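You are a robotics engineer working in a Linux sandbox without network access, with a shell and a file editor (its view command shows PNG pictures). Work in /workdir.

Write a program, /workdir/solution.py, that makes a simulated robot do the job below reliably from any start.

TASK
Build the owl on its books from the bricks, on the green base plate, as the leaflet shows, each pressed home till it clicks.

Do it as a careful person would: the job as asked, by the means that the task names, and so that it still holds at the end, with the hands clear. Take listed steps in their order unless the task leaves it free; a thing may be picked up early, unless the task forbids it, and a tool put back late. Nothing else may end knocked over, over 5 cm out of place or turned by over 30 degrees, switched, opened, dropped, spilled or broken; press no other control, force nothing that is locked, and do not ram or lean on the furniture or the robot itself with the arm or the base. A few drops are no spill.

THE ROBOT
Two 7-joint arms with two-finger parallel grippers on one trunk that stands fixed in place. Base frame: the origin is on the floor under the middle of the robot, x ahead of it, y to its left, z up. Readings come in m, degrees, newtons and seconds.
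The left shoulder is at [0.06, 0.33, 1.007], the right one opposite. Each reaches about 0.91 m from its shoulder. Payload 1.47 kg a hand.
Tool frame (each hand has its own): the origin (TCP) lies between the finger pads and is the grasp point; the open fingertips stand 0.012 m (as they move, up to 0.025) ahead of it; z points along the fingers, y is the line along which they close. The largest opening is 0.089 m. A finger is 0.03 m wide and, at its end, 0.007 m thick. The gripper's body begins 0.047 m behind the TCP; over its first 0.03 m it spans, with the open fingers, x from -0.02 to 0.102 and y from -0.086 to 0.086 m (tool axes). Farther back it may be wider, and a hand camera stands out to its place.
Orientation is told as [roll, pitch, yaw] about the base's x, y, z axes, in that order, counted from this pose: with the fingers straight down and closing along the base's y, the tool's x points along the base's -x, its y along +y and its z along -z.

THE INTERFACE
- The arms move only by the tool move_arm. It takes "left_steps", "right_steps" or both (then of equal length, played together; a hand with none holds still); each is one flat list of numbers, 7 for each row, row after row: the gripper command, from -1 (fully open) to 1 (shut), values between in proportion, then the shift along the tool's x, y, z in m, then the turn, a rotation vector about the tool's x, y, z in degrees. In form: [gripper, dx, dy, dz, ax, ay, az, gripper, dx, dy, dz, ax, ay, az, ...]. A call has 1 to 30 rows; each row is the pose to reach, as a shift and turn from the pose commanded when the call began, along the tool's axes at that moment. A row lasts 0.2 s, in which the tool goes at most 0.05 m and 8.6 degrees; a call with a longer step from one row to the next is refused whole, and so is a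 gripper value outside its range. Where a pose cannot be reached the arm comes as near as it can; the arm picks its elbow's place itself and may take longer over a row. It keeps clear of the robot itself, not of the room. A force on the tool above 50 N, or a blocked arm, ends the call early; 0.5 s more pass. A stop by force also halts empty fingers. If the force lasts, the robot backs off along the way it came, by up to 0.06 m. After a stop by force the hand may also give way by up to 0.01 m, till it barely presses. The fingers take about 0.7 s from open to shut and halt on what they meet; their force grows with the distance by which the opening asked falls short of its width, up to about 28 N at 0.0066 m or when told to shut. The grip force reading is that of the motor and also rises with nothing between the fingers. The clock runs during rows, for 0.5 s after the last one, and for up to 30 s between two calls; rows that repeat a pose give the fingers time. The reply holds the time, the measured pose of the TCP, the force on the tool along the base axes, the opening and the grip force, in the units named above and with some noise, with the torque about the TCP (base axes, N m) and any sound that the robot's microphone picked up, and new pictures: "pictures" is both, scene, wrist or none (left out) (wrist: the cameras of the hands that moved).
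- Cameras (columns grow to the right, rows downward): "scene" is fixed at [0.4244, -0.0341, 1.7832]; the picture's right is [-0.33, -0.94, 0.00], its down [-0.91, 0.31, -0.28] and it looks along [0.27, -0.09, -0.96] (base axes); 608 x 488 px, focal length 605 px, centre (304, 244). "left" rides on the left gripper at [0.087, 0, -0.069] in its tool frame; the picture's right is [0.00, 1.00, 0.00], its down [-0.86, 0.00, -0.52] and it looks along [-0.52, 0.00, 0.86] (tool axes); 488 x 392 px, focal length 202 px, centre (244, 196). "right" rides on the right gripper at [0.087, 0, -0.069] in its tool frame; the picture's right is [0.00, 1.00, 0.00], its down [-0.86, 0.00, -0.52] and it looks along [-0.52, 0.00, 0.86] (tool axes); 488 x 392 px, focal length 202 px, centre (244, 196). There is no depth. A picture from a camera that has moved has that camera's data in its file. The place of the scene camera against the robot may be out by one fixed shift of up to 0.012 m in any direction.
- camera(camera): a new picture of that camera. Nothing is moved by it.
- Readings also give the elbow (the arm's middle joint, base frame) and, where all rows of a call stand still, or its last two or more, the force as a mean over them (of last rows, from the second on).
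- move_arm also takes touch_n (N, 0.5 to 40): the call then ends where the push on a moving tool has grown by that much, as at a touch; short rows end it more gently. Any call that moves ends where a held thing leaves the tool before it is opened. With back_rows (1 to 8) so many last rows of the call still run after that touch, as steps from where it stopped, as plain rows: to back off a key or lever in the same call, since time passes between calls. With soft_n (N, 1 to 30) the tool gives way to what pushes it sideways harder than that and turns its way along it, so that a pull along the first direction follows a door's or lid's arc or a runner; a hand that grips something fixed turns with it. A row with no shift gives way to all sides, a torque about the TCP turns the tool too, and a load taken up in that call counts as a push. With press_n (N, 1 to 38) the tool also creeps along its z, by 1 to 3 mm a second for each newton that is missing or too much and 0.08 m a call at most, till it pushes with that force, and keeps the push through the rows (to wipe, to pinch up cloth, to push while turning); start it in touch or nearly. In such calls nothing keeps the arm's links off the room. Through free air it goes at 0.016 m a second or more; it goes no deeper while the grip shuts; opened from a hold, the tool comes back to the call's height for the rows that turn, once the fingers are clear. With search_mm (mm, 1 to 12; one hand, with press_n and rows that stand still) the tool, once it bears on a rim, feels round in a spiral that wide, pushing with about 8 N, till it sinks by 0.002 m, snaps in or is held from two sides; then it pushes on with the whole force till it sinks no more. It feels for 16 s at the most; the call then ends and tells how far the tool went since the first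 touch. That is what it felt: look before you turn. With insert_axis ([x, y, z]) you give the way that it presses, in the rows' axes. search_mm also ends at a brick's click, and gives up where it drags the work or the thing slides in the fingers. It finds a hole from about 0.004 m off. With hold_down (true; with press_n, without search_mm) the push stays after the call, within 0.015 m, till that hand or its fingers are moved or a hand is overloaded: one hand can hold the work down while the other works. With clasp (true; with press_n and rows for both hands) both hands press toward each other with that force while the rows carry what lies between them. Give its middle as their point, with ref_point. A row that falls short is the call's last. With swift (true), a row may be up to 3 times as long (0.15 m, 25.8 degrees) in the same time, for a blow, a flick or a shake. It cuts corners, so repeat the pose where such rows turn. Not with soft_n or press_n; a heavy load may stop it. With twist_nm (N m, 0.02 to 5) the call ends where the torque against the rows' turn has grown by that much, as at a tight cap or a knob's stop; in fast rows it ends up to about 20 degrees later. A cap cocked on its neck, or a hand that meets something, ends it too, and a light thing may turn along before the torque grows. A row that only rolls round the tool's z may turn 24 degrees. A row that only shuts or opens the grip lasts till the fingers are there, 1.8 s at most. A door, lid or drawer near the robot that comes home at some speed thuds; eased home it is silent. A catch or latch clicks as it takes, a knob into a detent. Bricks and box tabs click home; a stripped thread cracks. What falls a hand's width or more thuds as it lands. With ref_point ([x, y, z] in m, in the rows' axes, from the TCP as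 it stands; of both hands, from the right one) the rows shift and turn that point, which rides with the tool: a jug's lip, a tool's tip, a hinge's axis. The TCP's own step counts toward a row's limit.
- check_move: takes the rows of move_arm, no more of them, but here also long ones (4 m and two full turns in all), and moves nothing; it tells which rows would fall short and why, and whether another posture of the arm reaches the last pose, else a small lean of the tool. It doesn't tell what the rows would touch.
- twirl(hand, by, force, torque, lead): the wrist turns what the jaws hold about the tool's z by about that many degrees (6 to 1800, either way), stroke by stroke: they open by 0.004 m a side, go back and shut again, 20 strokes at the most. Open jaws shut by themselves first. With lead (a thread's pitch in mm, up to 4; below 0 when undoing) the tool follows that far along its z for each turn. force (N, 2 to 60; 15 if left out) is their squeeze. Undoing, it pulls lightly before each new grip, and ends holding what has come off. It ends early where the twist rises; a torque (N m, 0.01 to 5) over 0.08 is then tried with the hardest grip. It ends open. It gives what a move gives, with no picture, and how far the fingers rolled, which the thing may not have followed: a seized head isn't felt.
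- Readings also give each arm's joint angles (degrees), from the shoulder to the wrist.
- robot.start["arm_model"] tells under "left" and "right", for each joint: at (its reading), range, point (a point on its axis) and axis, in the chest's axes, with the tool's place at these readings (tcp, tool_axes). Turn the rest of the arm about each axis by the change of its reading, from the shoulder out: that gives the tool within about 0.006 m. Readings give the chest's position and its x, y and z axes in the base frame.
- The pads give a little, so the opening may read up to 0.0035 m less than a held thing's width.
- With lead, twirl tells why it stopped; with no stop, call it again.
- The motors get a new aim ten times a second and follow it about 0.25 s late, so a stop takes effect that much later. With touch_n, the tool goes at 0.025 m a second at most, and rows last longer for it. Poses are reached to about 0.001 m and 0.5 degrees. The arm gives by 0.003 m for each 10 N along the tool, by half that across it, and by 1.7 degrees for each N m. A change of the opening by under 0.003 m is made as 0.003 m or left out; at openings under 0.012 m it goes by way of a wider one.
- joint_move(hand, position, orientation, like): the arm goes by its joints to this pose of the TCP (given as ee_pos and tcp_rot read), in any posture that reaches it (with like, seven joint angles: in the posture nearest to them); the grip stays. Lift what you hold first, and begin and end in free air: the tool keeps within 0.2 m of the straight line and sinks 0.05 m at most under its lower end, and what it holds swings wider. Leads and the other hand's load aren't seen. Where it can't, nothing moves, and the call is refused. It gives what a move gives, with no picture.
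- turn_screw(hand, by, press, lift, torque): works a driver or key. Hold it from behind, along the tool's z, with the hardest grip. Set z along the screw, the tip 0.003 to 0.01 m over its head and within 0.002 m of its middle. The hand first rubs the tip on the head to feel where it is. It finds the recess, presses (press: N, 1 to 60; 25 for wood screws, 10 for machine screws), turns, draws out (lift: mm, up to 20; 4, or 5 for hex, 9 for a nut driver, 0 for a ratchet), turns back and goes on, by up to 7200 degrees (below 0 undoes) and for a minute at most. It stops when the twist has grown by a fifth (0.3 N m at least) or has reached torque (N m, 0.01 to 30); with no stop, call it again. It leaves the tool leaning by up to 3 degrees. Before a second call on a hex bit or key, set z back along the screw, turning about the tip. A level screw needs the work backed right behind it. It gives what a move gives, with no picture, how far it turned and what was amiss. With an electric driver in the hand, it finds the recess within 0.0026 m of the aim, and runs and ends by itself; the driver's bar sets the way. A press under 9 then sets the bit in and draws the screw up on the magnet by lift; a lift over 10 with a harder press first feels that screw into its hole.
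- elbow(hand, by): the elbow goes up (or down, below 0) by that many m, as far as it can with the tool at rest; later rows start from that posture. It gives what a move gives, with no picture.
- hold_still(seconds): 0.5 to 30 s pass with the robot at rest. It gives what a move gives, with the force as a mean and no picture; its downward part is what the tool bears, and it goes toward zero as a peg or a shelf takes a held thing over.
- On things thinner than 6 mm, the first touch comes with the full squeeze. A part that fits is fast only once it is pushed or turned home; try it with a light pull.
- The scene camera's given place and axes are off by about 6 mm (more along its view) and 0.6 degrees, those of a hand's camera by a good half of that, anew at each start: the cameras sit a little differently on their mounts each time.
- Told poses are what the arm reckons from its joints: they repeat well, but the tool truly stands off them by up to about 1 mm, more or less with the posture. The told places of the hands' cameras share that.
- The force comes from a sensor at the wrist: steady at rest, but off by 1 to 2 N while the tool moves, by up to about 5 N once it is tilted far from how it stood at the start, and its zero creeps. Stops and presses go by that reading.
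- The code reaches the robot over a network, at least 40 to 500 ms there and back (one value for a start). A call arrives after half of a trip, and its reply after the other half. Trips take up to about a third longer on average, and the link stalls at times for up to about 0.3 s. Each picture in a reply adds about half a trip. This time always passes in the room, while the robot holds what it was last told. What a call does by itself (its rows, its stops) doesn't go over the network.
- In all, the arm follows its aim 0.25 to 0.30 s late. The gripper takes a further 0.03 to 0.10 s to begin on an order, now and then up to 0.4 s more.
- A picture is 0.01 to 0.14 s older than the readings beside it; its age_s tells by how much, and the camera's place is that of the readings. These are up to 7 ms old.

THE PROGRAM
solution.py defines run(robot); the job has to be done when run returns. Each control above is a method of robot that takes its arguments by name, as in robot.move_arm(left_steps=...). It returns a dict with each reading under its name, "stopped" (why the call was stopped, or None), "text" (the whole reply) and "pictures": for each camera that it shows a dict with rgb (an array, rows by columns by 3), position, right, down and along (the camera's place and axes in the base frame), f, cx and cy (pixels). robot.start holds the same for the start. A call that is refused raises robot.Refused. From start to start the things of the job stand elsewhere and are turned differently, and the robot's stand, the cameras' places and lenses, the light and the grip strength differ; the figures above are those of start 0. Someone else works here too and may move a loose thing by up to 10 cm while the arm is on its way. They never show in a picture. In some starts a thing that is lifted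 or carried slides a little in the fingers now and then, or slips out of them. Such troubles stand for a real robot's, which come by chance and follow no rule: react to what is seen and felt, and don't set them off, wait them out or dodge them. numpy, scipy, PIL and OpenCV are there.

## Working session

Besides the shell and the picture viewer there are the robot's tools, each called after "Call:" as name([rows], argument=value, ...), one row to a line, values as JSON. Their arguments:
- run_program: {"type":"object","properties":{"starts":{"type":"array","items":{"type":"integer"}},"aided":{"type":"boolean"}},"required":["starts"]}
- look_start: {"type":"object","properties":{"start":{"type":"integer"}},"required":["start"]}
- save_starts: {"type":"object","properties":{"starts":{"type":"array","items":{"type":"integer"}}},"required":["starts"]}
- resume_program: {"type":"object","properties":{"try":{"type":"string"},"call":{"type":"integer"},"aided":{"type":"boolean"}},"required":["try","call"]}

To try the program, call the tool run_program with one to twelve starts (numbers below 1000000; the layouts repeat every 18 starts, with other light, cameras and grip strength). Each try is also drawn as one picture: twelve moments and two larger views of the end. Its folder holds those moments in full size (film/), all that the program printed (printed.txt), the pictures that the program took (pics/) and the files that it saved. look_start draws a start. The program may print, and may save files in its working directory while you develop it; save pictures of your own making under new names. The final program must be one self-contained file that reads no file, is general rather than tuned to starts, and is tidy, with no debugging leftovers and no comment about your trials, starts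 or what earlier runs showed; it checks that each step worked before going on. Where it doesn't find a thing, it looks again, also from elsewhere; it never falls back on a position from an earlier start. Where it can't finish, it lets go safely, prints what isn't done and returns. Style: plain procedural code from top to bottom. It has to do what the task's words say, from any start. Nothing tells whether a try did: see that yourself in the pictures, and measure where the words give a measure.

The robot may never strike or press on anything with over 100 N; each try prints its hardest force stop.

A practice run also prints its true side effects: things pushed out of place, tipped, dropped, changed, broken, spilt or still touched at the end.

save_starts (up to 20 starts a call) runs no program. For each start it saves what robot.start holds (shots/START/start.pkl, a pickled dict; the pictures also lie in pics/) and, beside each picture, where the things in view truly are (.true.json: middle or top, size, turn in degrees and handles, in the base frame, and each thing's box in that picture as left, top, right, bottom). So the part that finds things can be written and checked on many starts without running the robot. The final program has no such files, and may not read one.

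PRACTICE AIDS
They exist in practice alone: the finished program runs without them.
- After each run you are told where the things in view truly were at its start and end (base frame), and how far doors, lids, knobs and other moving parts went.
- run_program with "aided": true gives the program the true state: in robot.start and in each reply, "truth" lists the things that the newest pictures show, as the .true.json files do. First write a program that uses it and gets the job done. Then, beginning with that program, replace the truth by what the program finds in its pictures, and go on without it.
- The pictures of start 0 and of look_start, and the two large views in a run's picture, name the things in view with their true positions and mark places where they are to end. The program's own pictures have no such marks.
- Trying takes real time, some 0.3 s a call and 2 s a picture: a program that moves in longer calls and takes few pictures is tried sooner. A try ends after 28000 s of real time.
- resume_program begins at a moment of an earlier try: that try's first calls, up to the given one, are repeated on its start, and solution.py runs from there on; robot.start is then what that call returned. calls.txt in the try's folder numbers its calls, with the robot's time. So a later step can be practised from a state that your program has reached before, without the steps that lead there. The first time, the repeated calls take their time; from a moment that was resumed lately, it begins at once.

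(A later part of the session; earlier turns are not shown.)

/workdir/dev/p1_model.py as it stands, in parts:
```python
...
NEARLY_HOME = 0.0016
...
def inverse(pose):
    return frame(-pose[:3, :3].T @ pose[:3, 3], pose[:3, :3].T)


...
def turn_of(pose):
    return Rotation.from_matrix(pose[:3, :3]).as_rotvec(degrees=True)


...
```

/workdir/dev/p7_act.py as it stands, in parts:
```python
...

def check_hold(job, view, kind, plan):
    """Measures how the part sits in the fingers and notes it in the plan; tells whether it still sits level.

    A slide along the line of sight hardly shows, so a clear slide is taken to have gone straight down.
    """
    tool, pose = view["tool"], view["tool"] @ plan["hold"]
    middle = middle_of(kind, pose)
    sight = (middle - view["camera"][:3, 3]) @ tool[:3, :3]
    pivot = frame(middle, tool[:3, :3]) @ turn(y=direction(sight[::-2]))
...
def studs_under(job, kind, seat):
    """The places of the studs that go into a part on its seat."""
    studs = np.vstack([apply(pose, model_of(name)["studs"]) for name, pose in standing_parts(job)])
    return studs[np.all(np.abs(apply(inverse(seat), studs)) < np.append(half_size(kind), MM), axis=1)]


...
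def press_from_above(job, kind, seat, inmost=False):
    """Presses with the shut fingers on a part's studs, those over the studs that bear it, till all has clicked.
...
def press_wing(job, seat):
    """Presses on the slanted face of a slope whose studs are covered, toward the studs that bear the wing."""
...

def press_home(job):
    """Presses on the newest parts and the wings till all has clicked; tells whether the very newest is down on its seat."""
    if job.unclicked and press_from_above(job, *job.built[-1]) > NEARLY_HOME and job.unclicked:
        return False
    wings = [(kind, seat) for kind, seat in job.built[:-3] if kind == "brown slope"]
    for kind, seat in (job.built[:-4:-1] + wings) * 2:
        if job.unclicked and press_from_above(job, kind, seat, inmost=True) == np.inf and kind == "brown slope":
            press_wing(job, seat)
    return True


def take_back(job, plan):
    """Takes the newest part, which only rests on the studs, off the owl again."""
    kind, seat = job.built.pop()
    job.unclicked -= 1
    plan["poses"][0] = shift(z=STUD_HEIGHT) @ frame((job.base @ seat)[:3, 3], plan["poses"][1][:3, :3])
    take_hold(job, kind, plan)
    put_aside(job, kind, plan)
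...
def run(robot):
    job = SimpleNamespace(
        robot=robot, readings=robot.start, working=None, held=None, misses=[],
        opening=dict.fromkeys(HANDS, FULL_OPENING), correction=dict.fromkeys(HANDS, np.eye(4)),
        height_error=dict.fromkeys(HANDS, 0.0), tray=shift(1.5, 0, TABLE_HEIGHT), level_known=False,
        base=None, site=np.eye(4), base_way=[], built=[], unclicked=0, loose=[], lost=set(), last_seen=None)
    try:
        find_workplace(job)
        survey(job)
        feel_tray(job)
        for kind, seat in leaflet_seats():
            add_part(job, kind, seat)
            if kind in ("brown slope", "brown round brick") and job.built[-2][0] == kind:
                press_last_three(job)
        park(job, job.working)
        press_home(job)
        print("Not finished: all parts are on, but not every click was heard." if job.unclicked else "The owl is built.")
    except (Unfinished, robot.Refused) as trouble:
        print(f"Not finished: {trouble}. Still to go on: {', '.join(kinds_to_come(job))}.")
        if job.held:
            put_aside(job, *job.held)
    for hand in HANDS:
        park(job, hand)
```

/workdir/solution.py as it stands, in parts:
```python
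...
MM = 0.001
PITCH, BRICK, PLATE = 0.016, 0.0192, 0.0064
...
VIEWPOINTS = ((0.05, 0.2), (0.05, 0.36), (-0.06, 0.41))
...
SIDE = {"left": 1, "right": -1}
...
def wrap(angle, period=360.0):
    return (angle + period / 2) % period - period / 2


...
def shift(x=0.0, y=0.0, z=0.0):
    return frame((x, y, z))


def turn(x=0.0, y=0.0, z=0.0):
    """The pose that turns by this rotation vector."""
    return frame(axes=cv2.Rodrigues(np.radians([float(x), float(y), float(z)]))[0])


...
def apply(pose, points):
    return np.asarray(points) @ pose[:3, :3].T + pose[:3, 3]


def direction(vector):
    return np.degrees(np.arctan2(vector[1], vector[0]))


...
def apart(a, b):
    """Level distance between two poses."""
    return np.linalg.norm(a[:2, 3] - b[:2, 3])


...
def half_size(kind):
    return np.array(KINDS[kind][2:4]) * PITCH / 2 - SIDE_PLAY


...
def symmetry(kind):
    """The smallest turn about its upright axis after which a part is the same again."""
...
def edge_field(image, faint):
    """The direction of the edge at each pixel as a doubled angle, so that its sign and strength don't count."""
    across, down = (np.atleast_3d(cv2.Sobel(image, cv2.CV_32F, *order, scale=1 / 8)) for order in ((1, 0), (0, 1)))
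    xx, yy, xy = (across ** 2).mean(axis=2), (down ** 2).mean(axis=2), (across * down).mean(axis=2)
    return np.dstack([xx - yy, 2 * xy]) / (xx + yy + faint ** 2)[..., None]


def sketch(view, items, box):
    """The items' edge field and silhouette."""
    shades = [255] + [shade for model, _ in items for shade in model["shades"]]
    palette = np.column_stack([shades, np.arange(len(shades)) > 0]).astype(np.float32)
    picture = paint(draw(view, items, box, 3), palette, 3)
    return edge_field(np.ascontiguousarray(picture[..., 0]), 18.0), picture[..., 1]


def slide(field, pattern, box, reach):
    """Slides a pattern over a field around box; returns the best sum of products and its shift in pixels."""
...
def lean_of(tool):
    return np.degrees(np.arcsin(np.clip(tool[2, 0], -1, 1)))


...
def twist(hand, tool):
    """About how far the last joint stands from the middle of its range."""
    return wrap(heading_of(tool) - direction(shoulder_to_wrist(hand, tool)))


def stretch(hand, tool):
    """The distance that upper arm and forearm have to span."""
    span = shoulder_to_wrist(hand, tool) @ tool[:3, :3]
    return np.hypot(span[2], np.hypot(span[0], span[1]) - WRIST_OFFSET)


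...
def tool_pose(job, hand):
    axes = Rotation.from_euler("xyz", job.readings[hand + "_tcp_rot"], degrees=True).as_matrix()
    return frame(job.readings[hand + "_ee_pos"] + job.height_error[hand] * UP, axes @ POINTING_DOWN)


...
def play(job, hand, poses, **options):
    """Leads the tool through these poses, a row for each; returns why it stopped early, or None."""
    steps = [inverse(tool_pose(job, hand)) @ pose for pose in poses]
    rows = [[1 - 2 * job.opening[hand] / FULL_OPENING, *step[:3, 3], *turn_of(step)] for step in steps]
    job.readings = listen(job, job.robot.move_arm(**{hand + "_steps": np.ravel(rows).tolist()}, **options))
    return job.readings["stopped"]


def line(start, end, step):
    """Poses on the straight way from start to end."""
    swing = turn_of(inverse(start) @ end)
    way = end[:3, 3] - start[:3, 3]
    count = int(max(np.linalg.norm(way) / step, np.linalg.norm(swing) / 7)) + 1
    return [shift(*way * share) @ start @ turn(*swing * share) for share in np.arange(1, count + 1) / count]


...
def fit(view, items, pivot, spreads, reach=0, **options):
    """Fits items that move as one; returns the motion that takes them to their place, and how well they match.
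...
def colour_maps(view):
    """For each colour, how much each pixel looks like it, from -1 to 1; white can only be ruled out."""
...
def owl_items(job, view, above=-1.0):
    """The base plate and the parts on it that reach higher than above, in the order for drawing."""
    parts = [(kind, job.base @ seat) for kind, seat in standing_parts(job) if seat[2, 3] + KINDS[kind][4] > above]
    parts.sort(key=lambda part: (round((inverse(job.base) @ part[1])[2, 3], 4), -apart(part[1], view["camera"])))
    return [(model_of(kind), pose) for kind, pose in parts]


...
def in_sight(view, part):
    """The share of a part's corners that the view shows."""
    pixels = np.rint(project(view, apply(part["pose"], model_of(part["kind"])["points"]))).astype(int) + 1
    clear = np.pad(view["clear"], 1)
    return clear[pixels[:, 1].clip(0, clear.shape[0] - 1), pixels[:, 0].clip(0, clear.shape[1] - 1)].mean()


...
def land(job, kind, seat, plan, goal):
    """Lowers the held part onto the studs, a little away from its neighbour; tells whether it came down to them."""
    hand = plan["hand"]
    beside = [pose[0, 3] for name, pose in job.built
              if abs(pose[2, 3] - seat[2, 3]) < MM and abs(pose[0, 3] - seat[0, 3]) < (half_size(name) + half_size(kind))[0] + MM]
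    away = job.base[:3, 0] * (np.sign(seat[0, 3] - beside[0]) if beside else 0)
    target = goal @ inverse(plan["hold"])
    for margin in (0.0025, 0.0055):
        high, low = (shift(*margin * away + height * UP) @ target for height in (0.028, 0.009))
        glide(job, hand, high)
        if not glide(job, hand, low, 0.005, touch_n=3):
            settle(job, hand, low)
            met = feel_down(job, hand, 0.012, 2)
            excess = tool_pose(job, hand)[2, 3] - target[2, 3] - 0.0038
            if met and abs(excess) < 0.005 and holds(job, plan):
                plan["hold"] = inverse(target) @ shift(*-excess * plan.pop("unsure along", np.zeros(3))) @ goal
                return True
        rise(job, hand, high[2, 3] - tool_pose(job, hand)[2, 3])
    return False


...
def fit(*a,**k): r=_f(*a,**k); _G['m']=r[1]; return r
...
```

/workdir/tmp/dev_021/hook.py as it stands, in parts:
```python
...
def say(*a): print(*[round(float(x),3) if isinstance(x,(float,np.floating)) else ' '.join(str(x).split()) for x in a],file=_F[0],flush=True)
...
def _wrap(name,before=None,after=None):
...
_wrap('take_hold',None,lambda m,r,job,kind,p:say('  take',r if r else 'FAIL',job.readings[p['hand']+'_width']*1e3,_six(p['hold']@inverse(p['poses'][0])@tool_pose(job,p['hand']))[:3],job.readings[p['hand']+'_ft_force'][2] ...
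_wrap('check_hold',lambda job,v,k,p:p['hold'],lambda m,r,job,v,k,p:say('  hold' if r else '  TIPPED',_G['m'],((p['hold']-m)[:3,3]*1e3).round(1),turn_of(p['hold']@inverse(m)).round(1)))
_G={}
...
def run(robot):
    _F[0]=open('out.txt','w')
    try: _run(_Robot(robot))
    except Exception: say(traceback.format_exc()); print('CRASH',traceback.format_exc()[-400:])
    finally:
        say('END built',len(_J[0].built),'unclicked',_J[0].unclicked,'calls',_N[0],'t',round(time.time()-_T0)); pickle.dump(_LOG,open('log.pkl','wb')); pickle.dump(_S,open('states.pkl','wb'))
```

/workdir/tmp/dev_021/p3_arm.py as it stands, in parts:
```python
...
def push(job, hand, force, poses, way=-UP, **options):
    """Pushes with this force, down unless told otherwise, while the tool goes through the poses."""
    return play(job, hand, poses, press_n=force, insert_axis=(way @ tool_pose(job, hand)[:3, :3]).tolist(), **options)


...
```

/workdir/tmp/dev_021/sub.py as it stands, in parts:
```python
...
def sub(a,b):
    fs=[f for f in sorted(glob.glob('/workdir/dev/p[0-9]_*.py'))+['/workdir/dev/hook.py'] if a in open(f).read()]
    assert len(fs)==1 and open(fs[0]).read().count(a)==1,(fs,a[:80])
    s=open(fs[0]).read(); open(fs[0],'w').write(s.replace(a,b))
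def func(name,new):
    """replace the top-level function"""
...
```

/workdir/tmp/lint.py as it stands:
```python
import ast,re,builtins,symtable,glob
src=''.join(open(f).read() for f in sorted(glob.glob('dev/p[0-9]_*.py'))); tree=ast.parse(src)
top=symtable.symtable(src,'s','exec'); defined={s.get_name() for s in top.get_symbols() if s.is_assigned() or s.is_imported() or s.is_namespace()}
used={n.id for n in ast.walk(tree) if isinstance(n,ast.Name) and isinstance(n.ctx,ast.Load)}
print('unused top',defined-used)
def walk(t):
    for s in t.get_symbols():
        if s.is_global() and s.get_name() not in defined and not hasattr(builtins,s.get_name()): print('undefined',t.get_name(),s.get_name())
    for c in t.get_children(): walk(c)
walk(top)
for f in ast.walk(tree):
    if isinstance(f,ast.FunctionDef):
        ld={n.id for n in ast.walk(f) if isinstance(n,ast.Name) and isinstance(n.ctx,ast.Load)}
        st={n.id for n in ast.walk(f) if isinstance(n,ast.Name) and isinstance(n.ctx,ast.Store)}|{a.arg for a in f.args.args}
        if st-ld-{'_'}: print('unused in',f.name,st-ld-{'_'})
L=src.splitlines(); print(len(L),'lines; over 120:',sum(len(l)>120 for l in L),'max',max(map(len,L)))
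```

```bash
cd /workdir && cat dev/sub.py && python - <<'EOF'
import sys; sys.path.insert(0,'dev')
from sub import *
func('press_home','''def press_home(job):
    """Presses on the newest parts and the wings till all has clicked; tells whether the newest is down on its seat.

    Joints that close together give a single click. So a click that is still missing after that is put down as
    unheard, and is sought again only on a broad part, which bears the hardest push.
    """
    if job.unclicked and press_from_above(job, *job.built[-1]) > NEARLY_HOME and job.unclicked:
        return False
    if len(studs_under(job, *job.built[-1])) > 4:
        job.unclicked, job.unheard = job.unclicked + job.unheard, 0
    wings = [(kind, seat) for kind, seat in job.built[:-3] if kind == "brown slope"]
    for kind, seat in (job.built[:-4:-1] + wings) * 2:
        if job.unclicked and press_from_above(job, kind, seat, inmost=True) == np.inf and kind == "brown slope":
            press_wing(job, seat)
    job.unclicked, job.unheard = 0, job.unclicked + job.unheard
    return True
''')
sub('''built=[], unclicked=0, loose=[], lost=set(), last_seen=None)''','''built=[], unclicked=0, unheard=0,
        loose=[], lost=set(), last_seen=None)''')
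sub('''        print("Not finished: all parts are on, but not every click was heard." if job.unclicked else "The owl is built.")''',
'''        print("All parts are on and pressed, but not every click was heard." if job.unheard else "The owl is built.")''')
sub('def check_hold(job, view, kind, plan):','def check_hold(view, kind, plan):')
sub('check_hold(job, view, kind, plan)','check_hold(view, kind, plan)')
EOF
python - <<'EOF'
s=open('/workdir/dev/hook.py').read()
old=s[s.index("_wrap('check_hold'"):s.index("_G={}")]
new='''_ch=check_hold
def check_hold(v,k,p):
    m=p['hold']; r=_ch(v,k,p); say('  hold' if r else '  TIPPED',_G['m'],((p['hold']-m)[:3,3]*1e3).round(1),turn_of(p['hold']@inverse(m)).round(1)); return r
'''
s=s.replace(old,new).replace("'unclicked',_J[0].unclicked,","'unclicked',_J[0].unclicked+_J[0].unheard,")
open('/workdir/dev/hook.py','w').write(s)
EOF
cd /workdir; awk 'length>120{print FILENAME":"FNR": "$0}' dev/p[1-7]_*.py
```

```text
import glob
def sub(a,b):
    fs=[f for f in sorted(glob.glob('/workdir/dev/p[0-9]_*.py'))+['/workdir/dev/hook.py'] if a in open(f).read()]
    assert len(fs)==1 and open(fs[0]).read().count(a)==1,(fs,a[:80])
    s=open(fs[0]).read(); open(fs[0],'w').write(s.replace(a,b))
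def func(name,new):
    """replace the top-level function"""
    import re
    for f in sorted(glob.glob('/workdir/dev/p[0-9]_*.py')):
        s=open(f).read(); m=re.search(r'^def '+name+r'\(.*?(?=^\n\n\S|\Z)',s,re.S|re.M)
        if m:
            t=s[:m.start()]+new.strip('\n')+'\n'+s[m.end():] if new.strip() else s[:m.start()].rstrip('\n')+'\n'+s[m.end():]
            open(f,'w').write(t); return
    raise KeyError(name)
dev/p1_model.py:171:     return [[hollow]] + [[ring(radius, 12) + PITCH * np.array(cell) for cell in product(*between, [0])] for radius in radii]
dev/p3_arm.py:68:         stopped = play(job, hand, (line(tool_pose(job, hand), rows[0], 0.04) + rows[1:] + rows[-1:] * 2)[:30], **options)
dev/p3_arm.py:150:     ends = np.array([[*pose[:3, 3], direction(shoulder_to_wrist(hand, pose)) + turned, lean_of(pose)] for pose, turned in
dev/p4_see.py:57:         _, pixels = slide(edge_field(view["tones"], 4) * view["clear"][..., None], sketch(view, items, box)[0], box, reach)
dev/p5_find.py:40:     pattern = np.float32(np.where(outside[..., 1] > outside[..., 0], 1, -1) * np.exp(-(outside.max(axis=2) / 0.004) ** 2))
dev/p5_find.py:85:     """The ways in which a part may be turned as it stands, or as it lies after a fall, in groups that are tried apart."""
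dev/p5_find.py:91:         rests = [(turn(x=180), symmetry(kind))] + [(turn(x=90), 360), (turn(y=90), 360)][:(height > PLATE) * (1 + (nx != ny))]
dev/p5_find.py:112:     return {colour: np.float32(np.dstack([field, view["clear"], likeness])) for colour, likeness in colour_maps(view).items()}
dev/p5_find.py:267:         motion, match = fit(view, owl_items(job, view), job.base, [5, 5, 0 if job.level_known else 15, 0, 0, 5], rounds=12)
dev/p5_find.py:299:     """The view with the owl marked as not clear, but for patches that have the colour of a lost part instead of its own."""
dev/p5_find.py:347:              if in_sight(view, part) > (0.99 if known_as(job, part) and apart(part["pose"], frame(around)) > 0.025 else 0.7)]
dev/p6_plan.py:18:     return points[(np.linalg.norm(points[:, :2] - around[:2, 3], axis=1) < reach) & (points[:, 2] > around[2, 3] - 0.035)]
dev/p6_plan.py:53:     lines = [(direction(pose[:, axis]), widths[axis], heights, 0.3 * (nx, ny, 4)[axis] + 8 * slants[axis]) for axis in axes]
dev/p6_plan.py:84:             total = cost + abs(lean) * (0.08 if not level else 0.4 if height == PLATE else 0.15) + 120 * abs(offset) + slightness
dev/p6_plan.py:87:                         for gap, extra in ([(0.0017, 0)] if by_studs else [(0.006, 0), (0.003, 0.7)]) if slightness < 25]
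dev/p6_plan.py:99:     strain = (twist(hand, tool) / 145) ** 2 * (0.6 + (lean_of(tool) / 20) ** 2) + max(stretch(hand, tool) - 0.62, 0) * 50
dev/p6_plan.py:142:     """A pose on the tray, or as near over it as the hand gets, at which it can leave its part when it leans like this."""
dev/p6_plan.py:160:     ups = np.outer(np.sin(np.radians(leans)), grasp["hold"][0, :3]) - np.outer(np.cos(np.radians(leans)), grasp["hold"][2, :3])
dev/p6_plan.py:210:         choices.append({"hold": inverse(tool) @ spot, "width": 0.0, "gap": 0.0, "cost": lean / 4 + 2 * (heading % 180 == 0)})
dev/p6_plan.py:233:     return min((np.abs(apply(inverse(base), points)[:, :2]) - half_size("base plate")).max(axis=1).min() for base in bases)
dev/p7_act.py:56:         for point, away in [(job.base[:3, 3], 0.24)] + [(apply(job.tray, [x, y * SIDE[hand], 0]), 0.28) for x, y in VIEWPOINTS]:
dev/p7_act.py:107:     points = [apply(job.tray, [x, y * side, 0]) for x, y in VIEWPOINTS + ((-0.05, 0.05), (0.05, 0.48)) for side in (1, -1)]
dev/p7_act.py:219:         guesses[angle] = score * (1 - abs(angle) / 200), shift(*pivot[:3, 0] * (pivot[:3, 0] @ (place - middle))) @ tipped
dev/p7_act.py:221:     for start, tipping, doubt in ((pose, 0, 0), (guesses[0][1], 0, 0.03), (max(guesses.values(), key=lambda guess: guess[0])[1], 4, 0.06)):
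dev/p7_act.py:298:               if abs(pose[2, 3] - seat[2, 3]) < MM and abs(pose[0, 3] - seat[0, 3]) < (half_size(name) + half_size(kind))[0] + MM]
dev/p7_act.py:419:         for number, force in enumerate(np.interp(len(bearing), (1, 2, 6), (10, 20, 38)) * np.array([0.3, 0.5, 0.65, 0.8, 1, 1])):
dev/p7_act.py:421:             steady = -0.0012 < height < 0.0065 and apart(tool_pose(job, hand), first) < 0.003 and job.unclicked <= unclicked
```

```bash
cd /workdir && sed -n 160,172p dev/p1_model.py; echo ...; sed -n 50,62p dev/p4_see.py; echo ...; sed -n '36,42p;83,95p;108,113p;262,270p;297,301p;340,352p' dev/p5_find.py; echo; echo ======; cat dev/p6_plan.py
```

```text
def is_tiny(kind):
    return KINDS[kind][2:4] == (1, 1)


def underside_of(kind):
    """The outlines of a part's hollow, of the tubes or pins in it and of their bores."""
    _, shape, nx, ny, _ = KINDS[kind]
    a, b = half_size(kind) - WALL
    hollow = ring(a, 24) if shape == "round" else np.array([(a, b, 0), (-a, b, 0), (-a, -b, 0), (a, -b, 0)])
    between = [np.arange(1, count) - count / 2 if count > 1 else [0] for count in (nx, ny)]
    radii = {1: [], 3: [0.0033]}.get(nx * ny, [0.0066, STUD_RADIUS])
    return [[hollow]] + [[ring(radius, 12) + PITCH * np.array(cell) for cell in product(*between, [0])] for radius in radii]

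...

    spreads tell how far they may shift along (mm) and turn about (degrees) the pivot's axes.
    With reach, they are first slid over their level by up to so many pixels.
    """
    slid = np.eye(4)
    if reach:
        box = window(view, items, 3)
        _, pixels = slide(edge_field(view["tones"], 4) * view["clear"][..., None], sketch(view, items, box)[0], box, reach)
        slid = shift(*on_level(view, project(view, pivot[:3, 3]) + pixels, pivot[2, 3]) - pivot[:3, 3])
    free = np.flatnonzero(spreads)

    def motion(values):
        numbers = np.zeros(6)
...
    grid = np.dstack([*np.mgrid[-counts[0]:counts[0] + 1, -counts[1]:counts[1] + 1] * cell,
                      np.full(2 * counts + 1, RIM_HEIGHT / 2)])
    border = int(round(reach / cell))
    outside = np.abs(grid[border:-border, border:-border, :2]) - TRAY_HALF
    pattern = np.float32(np.where(outside[..., 1] > outside[..., 0], 1, -1) * np.exp(-(outside.max(axis=2) / 0.004) ** 2))
    scores = []
    for angle in angles:
@lru_cache(maxsize=None)
def attitudes(kind, fallen):
    """The ways in which a part may be turned as it stands, or as it lies after a fall, in groups that are tried apart."""
    _, shape, nx, ny, height = KINDS[kind]
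    rests = [(turn(), symmetry(kind))]
    if fallen and shape == "slope":
        rests = [(rest, 360) for rest in (turn(x=90), turn(x=-90), turn(y=-90), turn(y=135))]
    elif fallen:
        rests = [(turn(x=180), symmetry(kind))] + [(turn(x=90), 360), (turn(y=90), 360)][:(height > PLATE) * (1 + (nx != ny))]
    span = 90 if shape == "slope" and not fallen else 180
    return [[turn(z=yaw) @ rest for yaw in range(first, min(first + span, period), 15)]
            for rest, period in rests for first in range(0, period, span)]


def clues_in(view):
    """For each colour, the layers that agreement() slides a part over."""
    field = edge_field(view["tones"], 3) * view["clear"][..., None]
    return {colour: np.float32(np.dstack([field, view["clear"], likeness])) for colour, likeness in colour_maps(view).items()}

                pattern = np.dstack([sketch(view, items, box)[0], green_showing(view, items, box)])
                score, pixels = slide(np.float32(clues), np.float32(pattern), box, reach)
                place = on_level(view, project(view, job.base[:3, 3]) + pixels, job.base[2, 3])
                results.append((score, frame(place, job.base[:3, :3])))
            job.base = max(results, key=lambda result: result[0])[1]
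        motion, match = fit(view, owl_items(job, view), job.base, [5, 5, 0 if job.level_known else 15, 0, 0, 5], rounds=12)
        job.base = motion @ job.base
        if match > 0.2 and green_overlap(job, view) > 0.75:
            return True

def without_owl(job, view):
    """The view with the owl marked as not clear, but for patches that have the colour of a lost part instead of its own."""
    items, maps = owl_items(job, view), colour_maps(view)
    labels = draw(view, items, (0, 0, *view["clear"].shape[::-1]), 1)
                body = silhouette(view, [(model_of(found[-1]["kind"]), found[-1]["pose"])])
                todo[grown(body, 3)] = False
                for clue in clues.values():
                    clue[body] = 0
            if todo[blob].mean() > 0.8:
                todo[blob] = False
    found = [part for part in found
             if in_sight(view, part) > (0.99 if known_as(job, part) and apart(part["pose"], frame(around)) > 0.025 else 0.7)]
    kept = [part for part in job.loose if apart(part["pose"], frame(around)) > radius or in_sight(view, part) < 1]
    job.loose = found + [part for part in kept if all(distance(part, new) > 0.02 for new in found)]
    return found

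======


# ---------------------------------------------------------------- choosing grasps and places

def rim_points(job):
    sides = [np.linspace(corner * (TRAY_HALF + out), corner * flip * (TRAY_HALF + out), count)
             for corner in np.array([(1, 1), (-1, -1)]) for flip, count in (((-1, 1), 100), ((1, -1), 290))
             for out in (-0.005, 0.002)]
    return apply(job.tray, np.insert(np.vstack(sides), 2, RIM_HEIGHT, axis=1))


def obstacles(job, around, spared=None):
    """Points of all that a hand may run into near a pose, but for the spared part."""
    things = [(part["kind"], part["pose"]) for part in job.loose if part is not spared]
    things += [(kind, job.base @ seat) for kind, seat in standing_parts(job) if seat is not spared]
    points = np.vstack([rim_points(job)] + [apply(pose, solid_points(kind)) for kind, pose in things])
    reach = np.interp(points[:, 2] - job.tray[2, 3], (0.008, 0.01, 0.03, 0.05), (0.07, 0.15, 0.2, 0.4))
    return points[(np.linalg.norm(points[:, :2] - around[:2, 3], axis=1) < reach) & (points[:, 2] > around[2, 3] - 0.035)]


def clearance(job, tool, grasp, points):
    """The least room between the hand and the points, the table or the leaflet."""
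    outline = apply(tool, hand_points(grasp["width"]))
    if np.any(outline[:, 2] < np.maximum(backdrop(job, outline), job.tray[2, 3] - TRAY_FLOOR - MM)):
        return -1.0
    low, high = hand_blocks(grasp["width"], grasp["gap"])
    local = apply(inverse(tool), points).T[:, None]
    return np.maximum(low.T[..., None] - local, local - high.T[..., None]).max(axis=0).min(initial=1.0)


def is_level(pose):
    return pose[2, 2] > 0.9999


def lies_flat(job, pose):
    return is_level(pose) and pose[2, 3] < job.tray[2, 3] + 0.003


def closing_lines(kind, pose):
    """The ways to pinch a part: direction, width, the fingertips' heights over its lowest point, and a cost."""
    _, shape, nx, ny, height = KINDS[kind]
    heights = [TIP_ROOM] if height == PLATE else [0.0058, 0.0085, 0.0133]
    if not is_level(pose):
        heights = np.arange(0.001, 0.035, 0.003)
    widths = [*2 * half_size(kind), height + STUD_HEIGHT]
    if shape == "round":
        diameters = [(pose @ turn(z=angle))[:, 0] for angle in range(0, 180, 15)]
        return [(direction(way), widths[0], heights, 8 * abs(way[2])) for way in diameters if abs(way[2]) < 0.3]
    slants = np.abs(pose[2, :3])
    axes = np.flatnonzero(slants <= max(0.4, slants.min()))
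    if shape == "slope" and is_level(pose):
        axes = [1]
    lines = [(direction(pose[:, axis]), widths[axis], heights, 0.3 * (nx, ny, 4)[axis] + 8 * slants[axis]) for axis in axes]
    if is_level(pose) and height == PLATE:
        lines += [(direction(pose[:, axis]), ((nx, ny)[axis] - 1) * PITCH + 2 * STUD_RADIUS, [PLATE + 0.0013], 8.0)
                  for axis in axes]
    return lines


def bite(kind, hold, width):
    """How many square millimetres of a part the pad that covers less of it covers."""
    planes = model_of(kind)["planes"] @ inverse(hold)
    across, sides, back = np.mgrid[-13:14:2, -1:2:2, 1.5:20]
    pads = np.stack([across * MM, sides * (width / 2 - MM), tip_length(width) - back * MM], axis=-1)
    return 2 * np.all(pads @ planes[:, :3].T + planes[:, 3] < 0, axis=-1).sum(axis=(0, 2)).min()


def grasps(kind, pose):
    """The ways to hold a part that lies at pose. "hold" is the part's pose in the tool's axes."""
    _, shape, _, _, height = KINDS[kind]
    level = is_level(pose)
    bottom = apply(pose, model_of(kind)["outline"])[:, 2].min()
    leans = [0, 8, -8, 16, -16, 24, 32, 40] + ([] if level else [-23, -30])
    offsets = (0.005,) if shape == "round" else (0.0025, 0.006, 0.0098) if level else (0.006, 0.012, 0.019)
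    choices = []
    for (angle, width, heights, cost), side, lean in product(closing_lines(kind, pose), (90, -90), leans):
        axes, ahead = tool_axes(angle + side, lean), tool_axes(angle + side)[:, 0]
        pinch = axes @ [-0.015 * np.clip(lean / 40, -1, 1), 0, tip_length(width)]
        pinch[2] = axes[2, 2] * tip_length(width) - 0.015 * abs(axes[2, 0])
        for offset, (rank, tip_height) in product([0, *offsets, *np.negative(offsets)], enumerate(heights)):
            point = np.append(middle_of(kind, pose)[:2], bottom + tip_height) + offset * ahead
            hold = inverse(frame(point - pinch, axes)) @ pose
            slightness = 0.8 * rank ** 2 if level else 250 / (bite(kind, hold, width) + 1) + 0.5 * (rank == 0)
            total = cost + abs(lean) * (0.08 if not level else 0.4 if height == PLATE else 0.15) + 120 * abs(offset) + slightness
            by_studs = level and tip_height > height
            choices += [{"hold": hold, "width": width, "gap": gap, "by_studs": by_studs, "cost": total + extra}
                        for gap, extra in ([(0.0017, 0)] if by_studs else [(0.006, 0), (0.003, 0.7)]) if slightness < 25]
    return choices


def effort(job, hand, grasp, pose, points):
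    """What it costs the hand to hold a part at pose with this grasp; infinite where it can't."""
    tool = pose @ inverse(grasp["hold"])
    if not (reaches(hand, tool) and reaches(hand, shift(z=0.04) @ tool)):
        return np.inf
    room = clearance(job, tool, grasp, points)
    if room < 0.5 * MM:
        return np.inf
    strain = (twist(hand, tool) / 145) ** 2 * (0.6 + (lean_of(tool) / 20) ** 2) + max(stretch(hand, tool) - 0.62, 0) * 50
    missed = sum(apart(tool, miss) < 0.012 and abs(tool[:3, 1] @ miss[:3, 1]) > 0.9 for miss in job.misses)
    return strain + 2 * missed + 600 * max(0.003 - room, 0)


def seatings(kind, pose):
    """The poses in which a part fills the same seat."""
    return [pose @ turn(z=angle) for angle in range(0, 360, symmetry(kind))]


def cheapest(job, choices, stages, hands=HANDS):
    """The best hand and grasp for a row of stages, each a list of poses to choose from and the obstacles there."""
    best = {"total": np.inf}
    for grasp in sorted(choices, key=lambda grasp: grasp["cost"]):
        for hand in hands:
            total, poses = grasp["cost"], []
            for options, points in stages:
                if total < best["total"]:
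                    costs = [effort(job, hand, grasp, pose, points) for pose in options]
                    total += min(costs)
                    poses.append(options[np.argmin(costs)])
            if total < best["total"]:
                best = dict(grasp, hand=hand, total=total, poses=poses, seats=False)
    return best if best["total"] < np.inf else None


def free_spots(job, hand, near, spared=None, wanted_room=0.055):
    """Empty places on the tray that the hand reaches with the fingers straight down, the best first."""
    cells = np.array(list(product(*[np.arange(0.045 - half, half - 0.044, 0.018) for half in TRAY_HALF], [0])))
    spots = apply(job.tray, cells)
    to_owl = np.min([np.linalg.norm(spots - base[:3, 3], axis=1) for base in [job.base] + job.base_way], axis=0)
    room = to_owl - 0.085
    for part in job.loose:
        if part is not spared:
            away = np.linalg.norm((spots - middle_of(part["kind"], part["pose"]))[:, :2], axis=1)
            room = np.minimum(room, away - np.linalg.norm(half_size(part["kind"])))
    far = np.linalg.norm((spots - SHOULDER[hand])[:, :2], axis=1)
    excesses = np.maximum([wanted_room - room, 0.18 - to_owl, far - 0.66], 0)
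    costs = np.linalg.norm(spots - near[:3, 3], axis=1) + np.dot([15, 3, 2], excesses)
    return [spots[index] for index in np.argsort(costs) if room[index] > 0.036 and far[index] < 0.7]


def plan_put_down(job, kind, hand, grasp, lean, spots, spared=None):
    """A pose on the tray, or as near over it as the hand gets, at which it can leave its part when it leans like this."""
    for spot in spots:
        poses = []
        for angle in (50, -50, 90, -90):
            turned = frame(axes=tool_axes(direction(spot - SHOULDER[hand]) + angle, lean) @ grasp["hold"][:3, :3])
            tool = laid_down(job, kind, turned, spot) @ inverse(grasp["hold"])
            tool = shift(z=max(spot[2] - apply(tool, hand_points(grasp["width"]))[:, 2].min(), 0)) @ tool
            poses += [tool @ grasp["hold"]] if reaches(hand, tool) else []
        plan = poses and cheapest(job, [grasp], [(poses, obstacles(job, frame(spot), spared))], [hand])
        if plan:
            return plan["poses"][0]
    return None


def with_release(kind, pose, grasp):
    """The grasp with a lean for letting go: at best the part then drops upright, else from its head onto its side."""
    height = KINDS[kind][4]
    leans = np.array([-28, -14, 0, 14, 28, 40, 50, 60, 70, 80])
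    ups = np.outer(np.sin(np.radians(leans)), grasp["hold"][0, :3]) - np.outer(np.cos(np.radians(leans)), grasp["hold"][2, :3])
    upright = np.all(0.8 * height * np.abs(ups[:, :2]) < half_size(kind) * ups[:, 2:], axis=1)
    on_side = (np.abs(ups[:, 2]) < 0.13) & (height == BRICK and pose[2, 2] < -0.5)
    costs = np.select([upright, on_side], [5 * (1 - ups[:, 2]), 10], np.inf) + (leans / 45) ** 2
    cost, lean = min(*zip(costs, leans), (-1 if is_level(pose) else 30, lean_of(pose @ inverse(grasp["hold"]))))
    return dict(grasp, lean=lean, cost=grasp["cost"] + max(cost, 0))


def plan_shuffle(job, part, builder=None):
    """A way to set a part down elsewhere, for a better grasp by the building hand; a fallen one is turned up."""
    kind, pose = part["kind"], part["pose"]
    choices = [with_release(kind, pose, grasp) for grasp in grasps(kind, pose)]
    for _ in range(8):
        plan = cheapest(job, choices, [([pose], obstacles(job, pose, part))])
        if plan is None:
            break
        if is_level(pose):
            spots = free_spots(job, builder or plan["hand"], pose, part)
        else:
            spots = free_spots(job, plan["hand"], pose, part, 0.09)
        spots = [spot for spot in spots if apart(frame(spot), pose) > 0.05]
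        spot = plan_put_down(job, kind, plan["hand"], plan, plan["lean"], spots, part)
        if spot is not None:
            return dict(plan, poses=[pose, spot])
        choices = [grasp for grasp in choices if abs(grasp["lean"] - plan["lean"]) > 1]
    return None


def plan_move(job, part, seat, hurried):
    """How to bring a part to its seat, or first to a better place; None if there is no way."""
    kind, pose, goal = part["kind"], part["pose"], job.base @ seat
    seating = (seatings(kind, goal), obstacles(job, goal))
    ideal = cheapest(job, [grasp for grasp in grasps(kind, goal) if not grasp["by_studs"]], [([goal], seating[1])])
    if ideal is None:
        return None
    sure = lies_flat(job, pose) and (hurried or not doubtful(job, part))
    choices = [grasp for grasp in grasps(kind, pose) if sure and not grasp["by_studs"]]
    direct = cheapest(job, choices, [([pose], obstacles(job, pose, part)), seating])
    direct = direct and dict(direct, seats=True)
    if direct and (hurried or direct["cost"] < ideal["cost"] + 3):
        return direct
    return plan_shuffle(job, part, ideal["hand"] if shortfall(job.base) > 0.025 else None) or direct


def plan_press(job, spot):
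    """A way to set the shut fingers on a spot of the owl."""
    choices = []
    for heading, lean in product((0, 90, 180, 270), (0, 8, 16, 24, 32)):
        axes = tool_axes(direction(spot[:, 0]) + heading, lean)
        tool = frame(spot[:3, 3] + 0.015 * axes[2, 0] * UP, axes) @ shift(z=-tip_length(0))
        choices.append({"hold": inverse(tool) @ spot, "width": 0.0, "gap": 0.0, "cost": lean / 4 + 2 * (heading % 180 == 0)})
    stages = [([spot], obstacles(job, spot))]
    return cheapest(job, choices, stages, [job.working]) or cheapest(job, choices, stages)


def plan_wing_press(job, pose):
    """A way to set the edge of the shut fingertips just over the slanted face of the slope at pose."""
    choices = []
    for inward, side, down in product((20, 10, 0, -6), (1, -1), (0.006, 0.009, 0.012)):
        axes = tool_axes(direction(-side * pose[:, 0]), side * inward)
        tool = frame(apply(pose, [down, 0, BRICK - down + 0.005]), axes) @ shift(-0.015 * side, 0, -tip_length(0))
        choices.append({"hold": inverse(tool) @ pose, "width": 0.0, "gap": 0.0, "cost": 300 * down - inward / 20})
    return cheapest(job, choices, [([pose], obstacles(job, pose))])


def shortfall(base):
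    """By how much the two arms, with the fingers straight down, fall short of the owl's top on this base plate."""
    ends = apply(base, [(0.03, 0, 0), (-0.03, 0, 0)])
    return sum(max(np.linalg.norm((ends - SHOULDER[hand])[:, :2], axis=1).max() - 0.675, 0) for hand in HANDS)


def room_around(bases, points):
    """How far the points stay from the base plate in all these poses."""
    return min((np.abs(apply(inverse(base), points)[:, :2]) - half_size("base plate")).max(axis=1).min() for base in bases)


def in_the_way(job, bases):
    return [part for part in job.loose
            if room_around(bases, apply(part["pose"], solid_points(part["kind"])[::3])) < 0.01]


def best_site(job):
    """Where the base plate is best drawn to: in reach of both arms, near by, and with few parts in the way."""
    rim, sites = rim_points(job), [(6 * shortfall(job.base) - 0.03, job.base)]
    for x, y, yaw in product(np.arange(-0.22, 0.01, 0.01), np.arange(-0.2, 0.21, 0.01), range(-45, 46, 15)):
        site = shift(x, y) @ job.base @ turn(z=yaw)
        cost = 6 * shortfall(site) + np.hypot(x, y) + abs(yaw) / 1500
        if cost < sites[0][0] and floor_under(job, site[:3, 3]) >= job.tray[2, 3] and room_around([site], rim) > 0.006:
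            sites.append((cost, site))
    sites = sorted(sites, key=lambda entry: entry[0])[:300]
    return min(sites, key=lambda entry: entry[0] + 0.04 * len(in_the_way(job, line(job.base, entry[1], 0.02))))[1]


def plan_base_move(job, site):
    """A way to draw the base plate to site by the last part on it."""
    kind, seat = job.built[-1]
    choices = [grasp for grasp in grasps(kind, job.base @ seat) if not grasp["by_studs"]]
    stages = [([job.base @ seat], obstacles(job, job.base @ seat, seat)), ([site @ seat], np.empty((0, 3)))]
    return cheapest(job, choices, stages)


def gets_hemmed_in(job, part):
    """Whether the growing owl would keep the hands from a loose part by the time it is needed."""
    seats = leaflet_seats()
    turn_comes = max(number for number, (kind, _) in enumerate(seats) if kind == part["kind"])
    if apart(part["pose"], job.base) > 0.18 or turn_comes <= len(job.built):
        return False
    later = SimpleNamespace(**dict(vars(job), built=seats[:turn_comes], loose=[]))
    plan = cheapest(later, grasps(part["kind"], part["pose"]), [([part["pose"]], obstacles(later, part["pose"]))])
    return plan is None or plan["total"] > 6
```

```bash
cd /workdir && cat dev/build.sh && dev/build.sh final && cp solution.py tmp/before_wrap.py && python - <<'EOF'
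import sys; sys.path.insert(0,'dev')
from sub import *
def br(a,b,indent): sub(a+' '+b, a+'\n'+' '*indent+b)
br('product(*between, [0])]','for radius in radii]',25)
sub('''        stopped = play(job, hand, (line(tool_pose(job, hand), rows[0], 0.04) + rows[1:] + rows[-1:] * 2)[:30], **options)''',
'''        rows = line(tool_pose(job, hand), rows[0], 0.04) + rows[1:] + rows[-1:] * 2
        stopped = play(job, hand, rows[:30], **options)''')
sub('''lean_of(pose)] for pose, turned in
                     ((start, last_joint + wrap(twist(hand, start) - last_joint)), (target, twist(hand, target)))])''',
'''lean_of(pose)]
                     for pose, turned in zip((start, target), twists)])''')
sub('''    ends = np.array([[*pose[:3, 3], direction(shoulder''','''    twists = last_joint + wrap(twist(hand, start) - last_joint), twist(hand, target)
    ends = np.array([[*pose[:3, 3], direction(shoulder''')
sub('''        _, pixels = slide(edge_field(view["tones"], 4) * view["clear"][..., None], sketch(view, items, box)[0], box, reach)''',
'''        field = edge_field(view["tones"], 4) * view["clear"][..., None]
        _, pixels = slide(field, sketch(view, items, box)[0], box, reach)''')
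sub('''    pattern = np.float32(np.where(outside[..., 1] > outside[..., 0], 1, -1) * np.exp(-(outside.max(axis=2) / 0.004) ** 2))''',
'''    on_rim = np.exp(-(outside.max(axis=2) / 0.004) ** 2)
    pattern = np.float32(np.where(outside[..., 1] > outside[..., 0], 1, -1) * on_rim)''')
sub('The ways in which a part may be turned as it stands, or as it lies after a fall, in groups that are tried apart.','How a part may be turned as it stands, or as it lies after a fall, in groups that are tried apart.')
sub('''        rests = [(turn(x=180), symmetry(kind))] + [(turn(x=90), 360), (turn(y=90), 360)][:(height > PLATE) * (1 + (nx != ny))]''',
'''        on_side = [(turn(x=90), 360), (turn(y=90), 360)][:(height > PLATE) * (1 + (nx != ny))]
        rests = [(turn(x=180), symmetry(kind))] + on_side''')
br('view["clear"], likeness]))','for colour, likeness in colour_maps(view).items()}',12)
sub('''        motion, match = fit(view, owl_items(job, view), job.base, [5, 5, 0 if job.level_known else 15, 0, 0, 5], rounds=12)''',
'''        spreads = [5, 5, 0 if job.level_known else 15, 0, 0, 5]
        motion, match = fit(view, owl_items(job, view), job.base, spreads, rounds=12)''')
sub('but for patches that have the colour of a lost part instead of its own.',"but for patches in a lost part's colour instead of its own.")
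sub('''    found = [part for part in found
             if in_sight(view, part) > (0.99 if''','''    found = [part for part in found if in_sight(view, part) >
             (0.99 if''')
sub('''    return points[(np.linalg.norm(points[:, :2] - around[:2, 3], axis=1) < reach) & (points[:, 2] > around[2, 3] - 0.035)]''',
'''    near = np.linalg.norm(points[:, :2] - around[:2, 3], axis=1) < reach
    return points[near & (points[:, 2] > around[2, 3] - 0.035)]''')
br('+ 8 * slants[axis])','for axis in axes]',13)
sub('''            total = cost + abs(lean) * (0.08 if not level else 0.4 if height == PLATE else 0.15) + 120 * abs(offset) + slightness''',
'''            total = cost + abs(lean) * lean_cost + 120 * abs(offset) + slightness''')
sub('''    offsets = (0.005,) if shape == "round"''','''    lean_cost = 0.08 if not level else 0.4 if height == PLATE else 0.15
    offsets = (0.005,) if shape == "round"''')
sub('''            choices += [{"hold": hold, "width": width, "gap": gap, "by_studs": by_studs, "cost": total + extra}
                        for gap, extra in ([(0.0017, 0)] if by_studs else [(0.006, 0), (0.003, 0.7)]) if slightness < 25]''',
'''            gaps = [(0.0017, 0)] if by_studs else [(0.006, 0), (0.003, 0.7)]
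            choices += [{"hold": hold, "width": width, "gap": gap, "by_studs": by_studs, "cost": total + extra}
                        for gap, extra in gaps if slightness < 25]''')
sub('''(0.6 + (lean_of(tool) / 20) ** 2) + max(stretch(hand, tool) - 0.62, 0) * 50''','''(0.6 + (lean_of(tool) / 20) ** 2)
    strain += max(stretch(hand, tool) - 0.62, 0) * 50''')
sub('A pose on the tray, or as near over it as the hand gets, at which it can leave its part when it leans like this.','A pose on the tray, or as near over it as the hand gets, at which it can leave its part with this lean.')
sub('''    ups = np.outer(np.sin(np.radians(leans)), grasp["hold"][0, :3]) - np.outer(np.cos(np.radians(leans)), grasp["hold"][2, :3])''',
'''    angles = np.radians(leans)
    ups = np.outer(np.sin(angles), grasp["hold"][0, :3]) - np.outer(np.cos(angles), grasp["hold"][2, :3])''')
sub('''        choices.append({"hold": inverse(tool) @ spot, "width": 0.0, "gap": 0.0, "cost": lean / 4 + 2 * (heading % 180 == 0)})''',
'''        cost = lean / 4 + 2 * (heading % 180 == 0)
        choices.append({"hold": inverse(tool) @ spot, "width": 0.0, "gap": 0.0, "cost": cost})''')
sub('''    return min((np.abs(apply(inverse(base), points)[:, :2]) - half_size("base plate")).max(axis=1).min() for base in bases)''',
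'''    half = half_size("base plate")
    return min((np.abs(apply(inverse(base), points)[:, :2]) - half).max(axis=1).min() for base in bases)''')
sub('''        for point, away in [(job.base[:3, 3], 0.24)] + [(apply(job.tray, [x, y * SIDE[hand], 0]), 0.28) for x, y in VIEWPOINTS]:''',
'''        stops = [(apply(job.tray, [x, y * SIDE[hand], 0]), 0.28) for x, y in VIEWPOINTS]
        for point, away in [(job.base[:3, 3], 0.24)] + stops:''')
sub('''    points = [apply(job.tray, [x, y * side, 0]) for x, y in VIEWPOINTS + ((-0.05, 0.05), (0.05, 0.48)) for side in (1, -1)]''',
'''    viewpoints = VIEWPOINTS + ((-0.05, 0.05), (0.05, 0.48))
    points = [apply(job.tray, [x, y * side, 0]) for x, y in viewpoints for side in (1, -1)]''')
sub('''        guesses[angle] = score * (1 - abs(angle) / 200), shift(*pivot[:3, 0] * (pivot[:3, 0] @ (place - middle))) @ tipped
    readings = []
    for start, tipping, doubt in ((pose, 0, 0), (guesses[0][1], 0, 0.03), (max(guesses.values(), key=lambda guess: guess[0])[1], 4, 0.06)):''',
'''        across = pivot[:3, 0] * (pivot[:3, 0] @ (place - middle))
        guesses[angle] = score * (1 - abs(angle) / 200), shift(*across) @ tipped
    likeliest = max(guesses.values(), key=lambda guess: guess[0])[1]
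    readings = []
    for start, tipping, doubt in ((pose, 0, 0), (guesses[0][1], 0, 0.03), (likeliest, 4, 0.06)):''')
sub('''for name, pose in job.built
              if abs(pose[2, 3] - seat[2, 3]) < MM and abs(pose[0, 3]''','''for name, pose in job.built if abs(pose[2, 3] - seat[2, 3]) < MM
              and abs(pose[0, 3]''')
sub('''        for number, force in enumerate(np.interp(len(bearing), (1, 2, 6), (10, 20, 38)) * np.array([0.3, 0.5, 0.65, 0.8, 1, 1])):''',
'''        limit = np.interp(len(bearing), (1, 2, 6), (10, 20, 38))
        for number, force in enumerate(limit * np.array([0.3, 0.5, 0.65, 0.8, 1, 1])):''')
sub('''first) < 0.003 and job.unclicked <= unclicked
            if wanted and steady:''','''first) < 0.003
            if wanted and steady and job.unclicked <= unclicked:''')
EOF
dev/build.sh final; python tmp/lint.py; diff tmp/before_wrap.py solution.py | grep -c '^>' ; sed -n '/^def fit(/,/^def /p' solution.py | grep -n field; sed -n '/^def search_base(/,/^def /p' solution.py | grep -n spreads;  sed -n '/^def find_tray(/,/^def /p' solution.py | grep -n on_rim; wc -l solution.py
```

```text
#!/bin/bash
# dev/build.sh [final]
cd /workdir; cat dev/p[0-9]_*.py > solution.py; [ "$1" = final ] || cat dev/hook.py >> solution.py; python -c "import solution" && python -m pyflakes solution.py 2>/dev/null | head
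unused top {'run'}
1909 lines; over 120: 0 max 120
52
10:        field = edge_field(view["tones"], 4) * view["clear"][..., None]
11:        _, pixels = slide(field, sketch(view, items, box)[0], box, reach)
21:        spreads = [5, 5, 0 if job.level_known else 15, 0, 0, 5]
22:        motion, match = fit(view, owl_items(job, view), job.base, spreads, rounds=12)
8:    on_rim = np.exp(-(outside.max(axis=2) / 0.004) ** 2)
9:    pattern = np.float32(np.where(outside[..., 1] > outside[..., 0], 1, -1) * on_rim)
1909 solution.py
```

```bash
cd /workdir && sed -n '/^def fit(/,/^def /p' solution.py; grep -n "def without_owl" -A2 solution.py; grep -n "open(\|import os\|pickle\|truth\|time\.\|print(" solution.py; grep -n "#" solution.py | cut -c1-140; cp -r dev tmp/dev_022
```

```text
def fit(view, items, pivot, spreads, reach=0, **options):
    """Fits items that move as one; returns the motion that takes them to their place, and how well they match.

    spreads tell how far they may shift along (mm) and turn about (degrees) the pivot's axes.
    With reach, they are first slid over their level by up to so many pixels.
    """
    slid = np.eye(4)
    if reach:
        box = window(view, items, 3)
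        field = edge_field(view["tones"], 4) * view["clear"][..., None]
        _, pixels = slide(field, sketch(view, items, box)[0], box, reach)
        slid = shift(*on_level(view, project(view, pivot[:3, 3]) + pixels, pivot[2, 3]) - pivot[:3, 3])
    free = np.flatnonzero(spreads)

    def motion(values):
        numbers = np.zeros(6)
        numbers[free] = values
        return slid @ pivot @ shift(*numbers[:3] * MM) @ turn(*numbers[3:]) @ inverse(pivot)

    step = 0.5 * np.linalg.norm(pivot[:3, 3] - view["camera"][:3, 3]) / view["f"]
    radius = max(np.linalg.norm(apply(pose, model["points"]) - pivot[:3, 3], axis=1).max() for model, pose in items)
    steps = np.repeat([step / MM, np.degrees(1.3 * step / radius)], 3)
    values, match = refine(view, lambda values: [(model, motion(values) @ pose) for model, pose in items],
                           np.zeros(len(free)), steps[free], np.array(spreads)[free], **options)
    return motion(values), match


def silhouette(view, items):
1012:def without_owl(job, view):
1013-    """The view with the owl marked as not clear, but for patches in a lost part's colour instead of its own."""
1014-    items, maps = owl_items(job, view), colour_maps(view)
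1903:        print("All parts are on and pressed, but not every click was heard." if job.unheard else "The owl is built.")
1905:        print(f"Not finished: {trouble}. Still to go on: {', '.join(kinds_to_come(job))}.")
17:# ---------------------------------------------------------------- the bricks and the leaflet
26:# Hue, half its range, and the weakest and strongest chroma, with the tray as white.
30:# The share of a picture's edges that the drawing of a part explains when it is sure.
33:# A table's usual height, for the first look, and the points on each half of the tray that a hand looks at.
37:# Colour, shape, studs along the part's x and y, height. A slope falls toward its +x.
54:# Leaflet steps 2 to 12, one layer each: kind, middle (in studs from the base plate's middle), turn.
55:# The owl faces the base plate's -y.
70:# ---------------------------------------------------------------- the robot
86:# ---------------------------------------------------------------- geometry
212:# Pad, tip and shank of the finger on the tool's +y side, from the middle of the pad's front edge.
233:# ---------------------------------------------------------------- drawing models and fitting them
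428:# ---------------------------------------------------------------- moving the arms
632:# ---------------------------------------------------------------- looking
713:# ---------------------------------------------------------------- finding the base plate, the tray and the parts
1067:# ---------------------------------------------------------------- choosing grasps and places
1344:# ---------------------------------------------------------------- looking around
1467:# ---------------------------------------------------------------- handling parts
```

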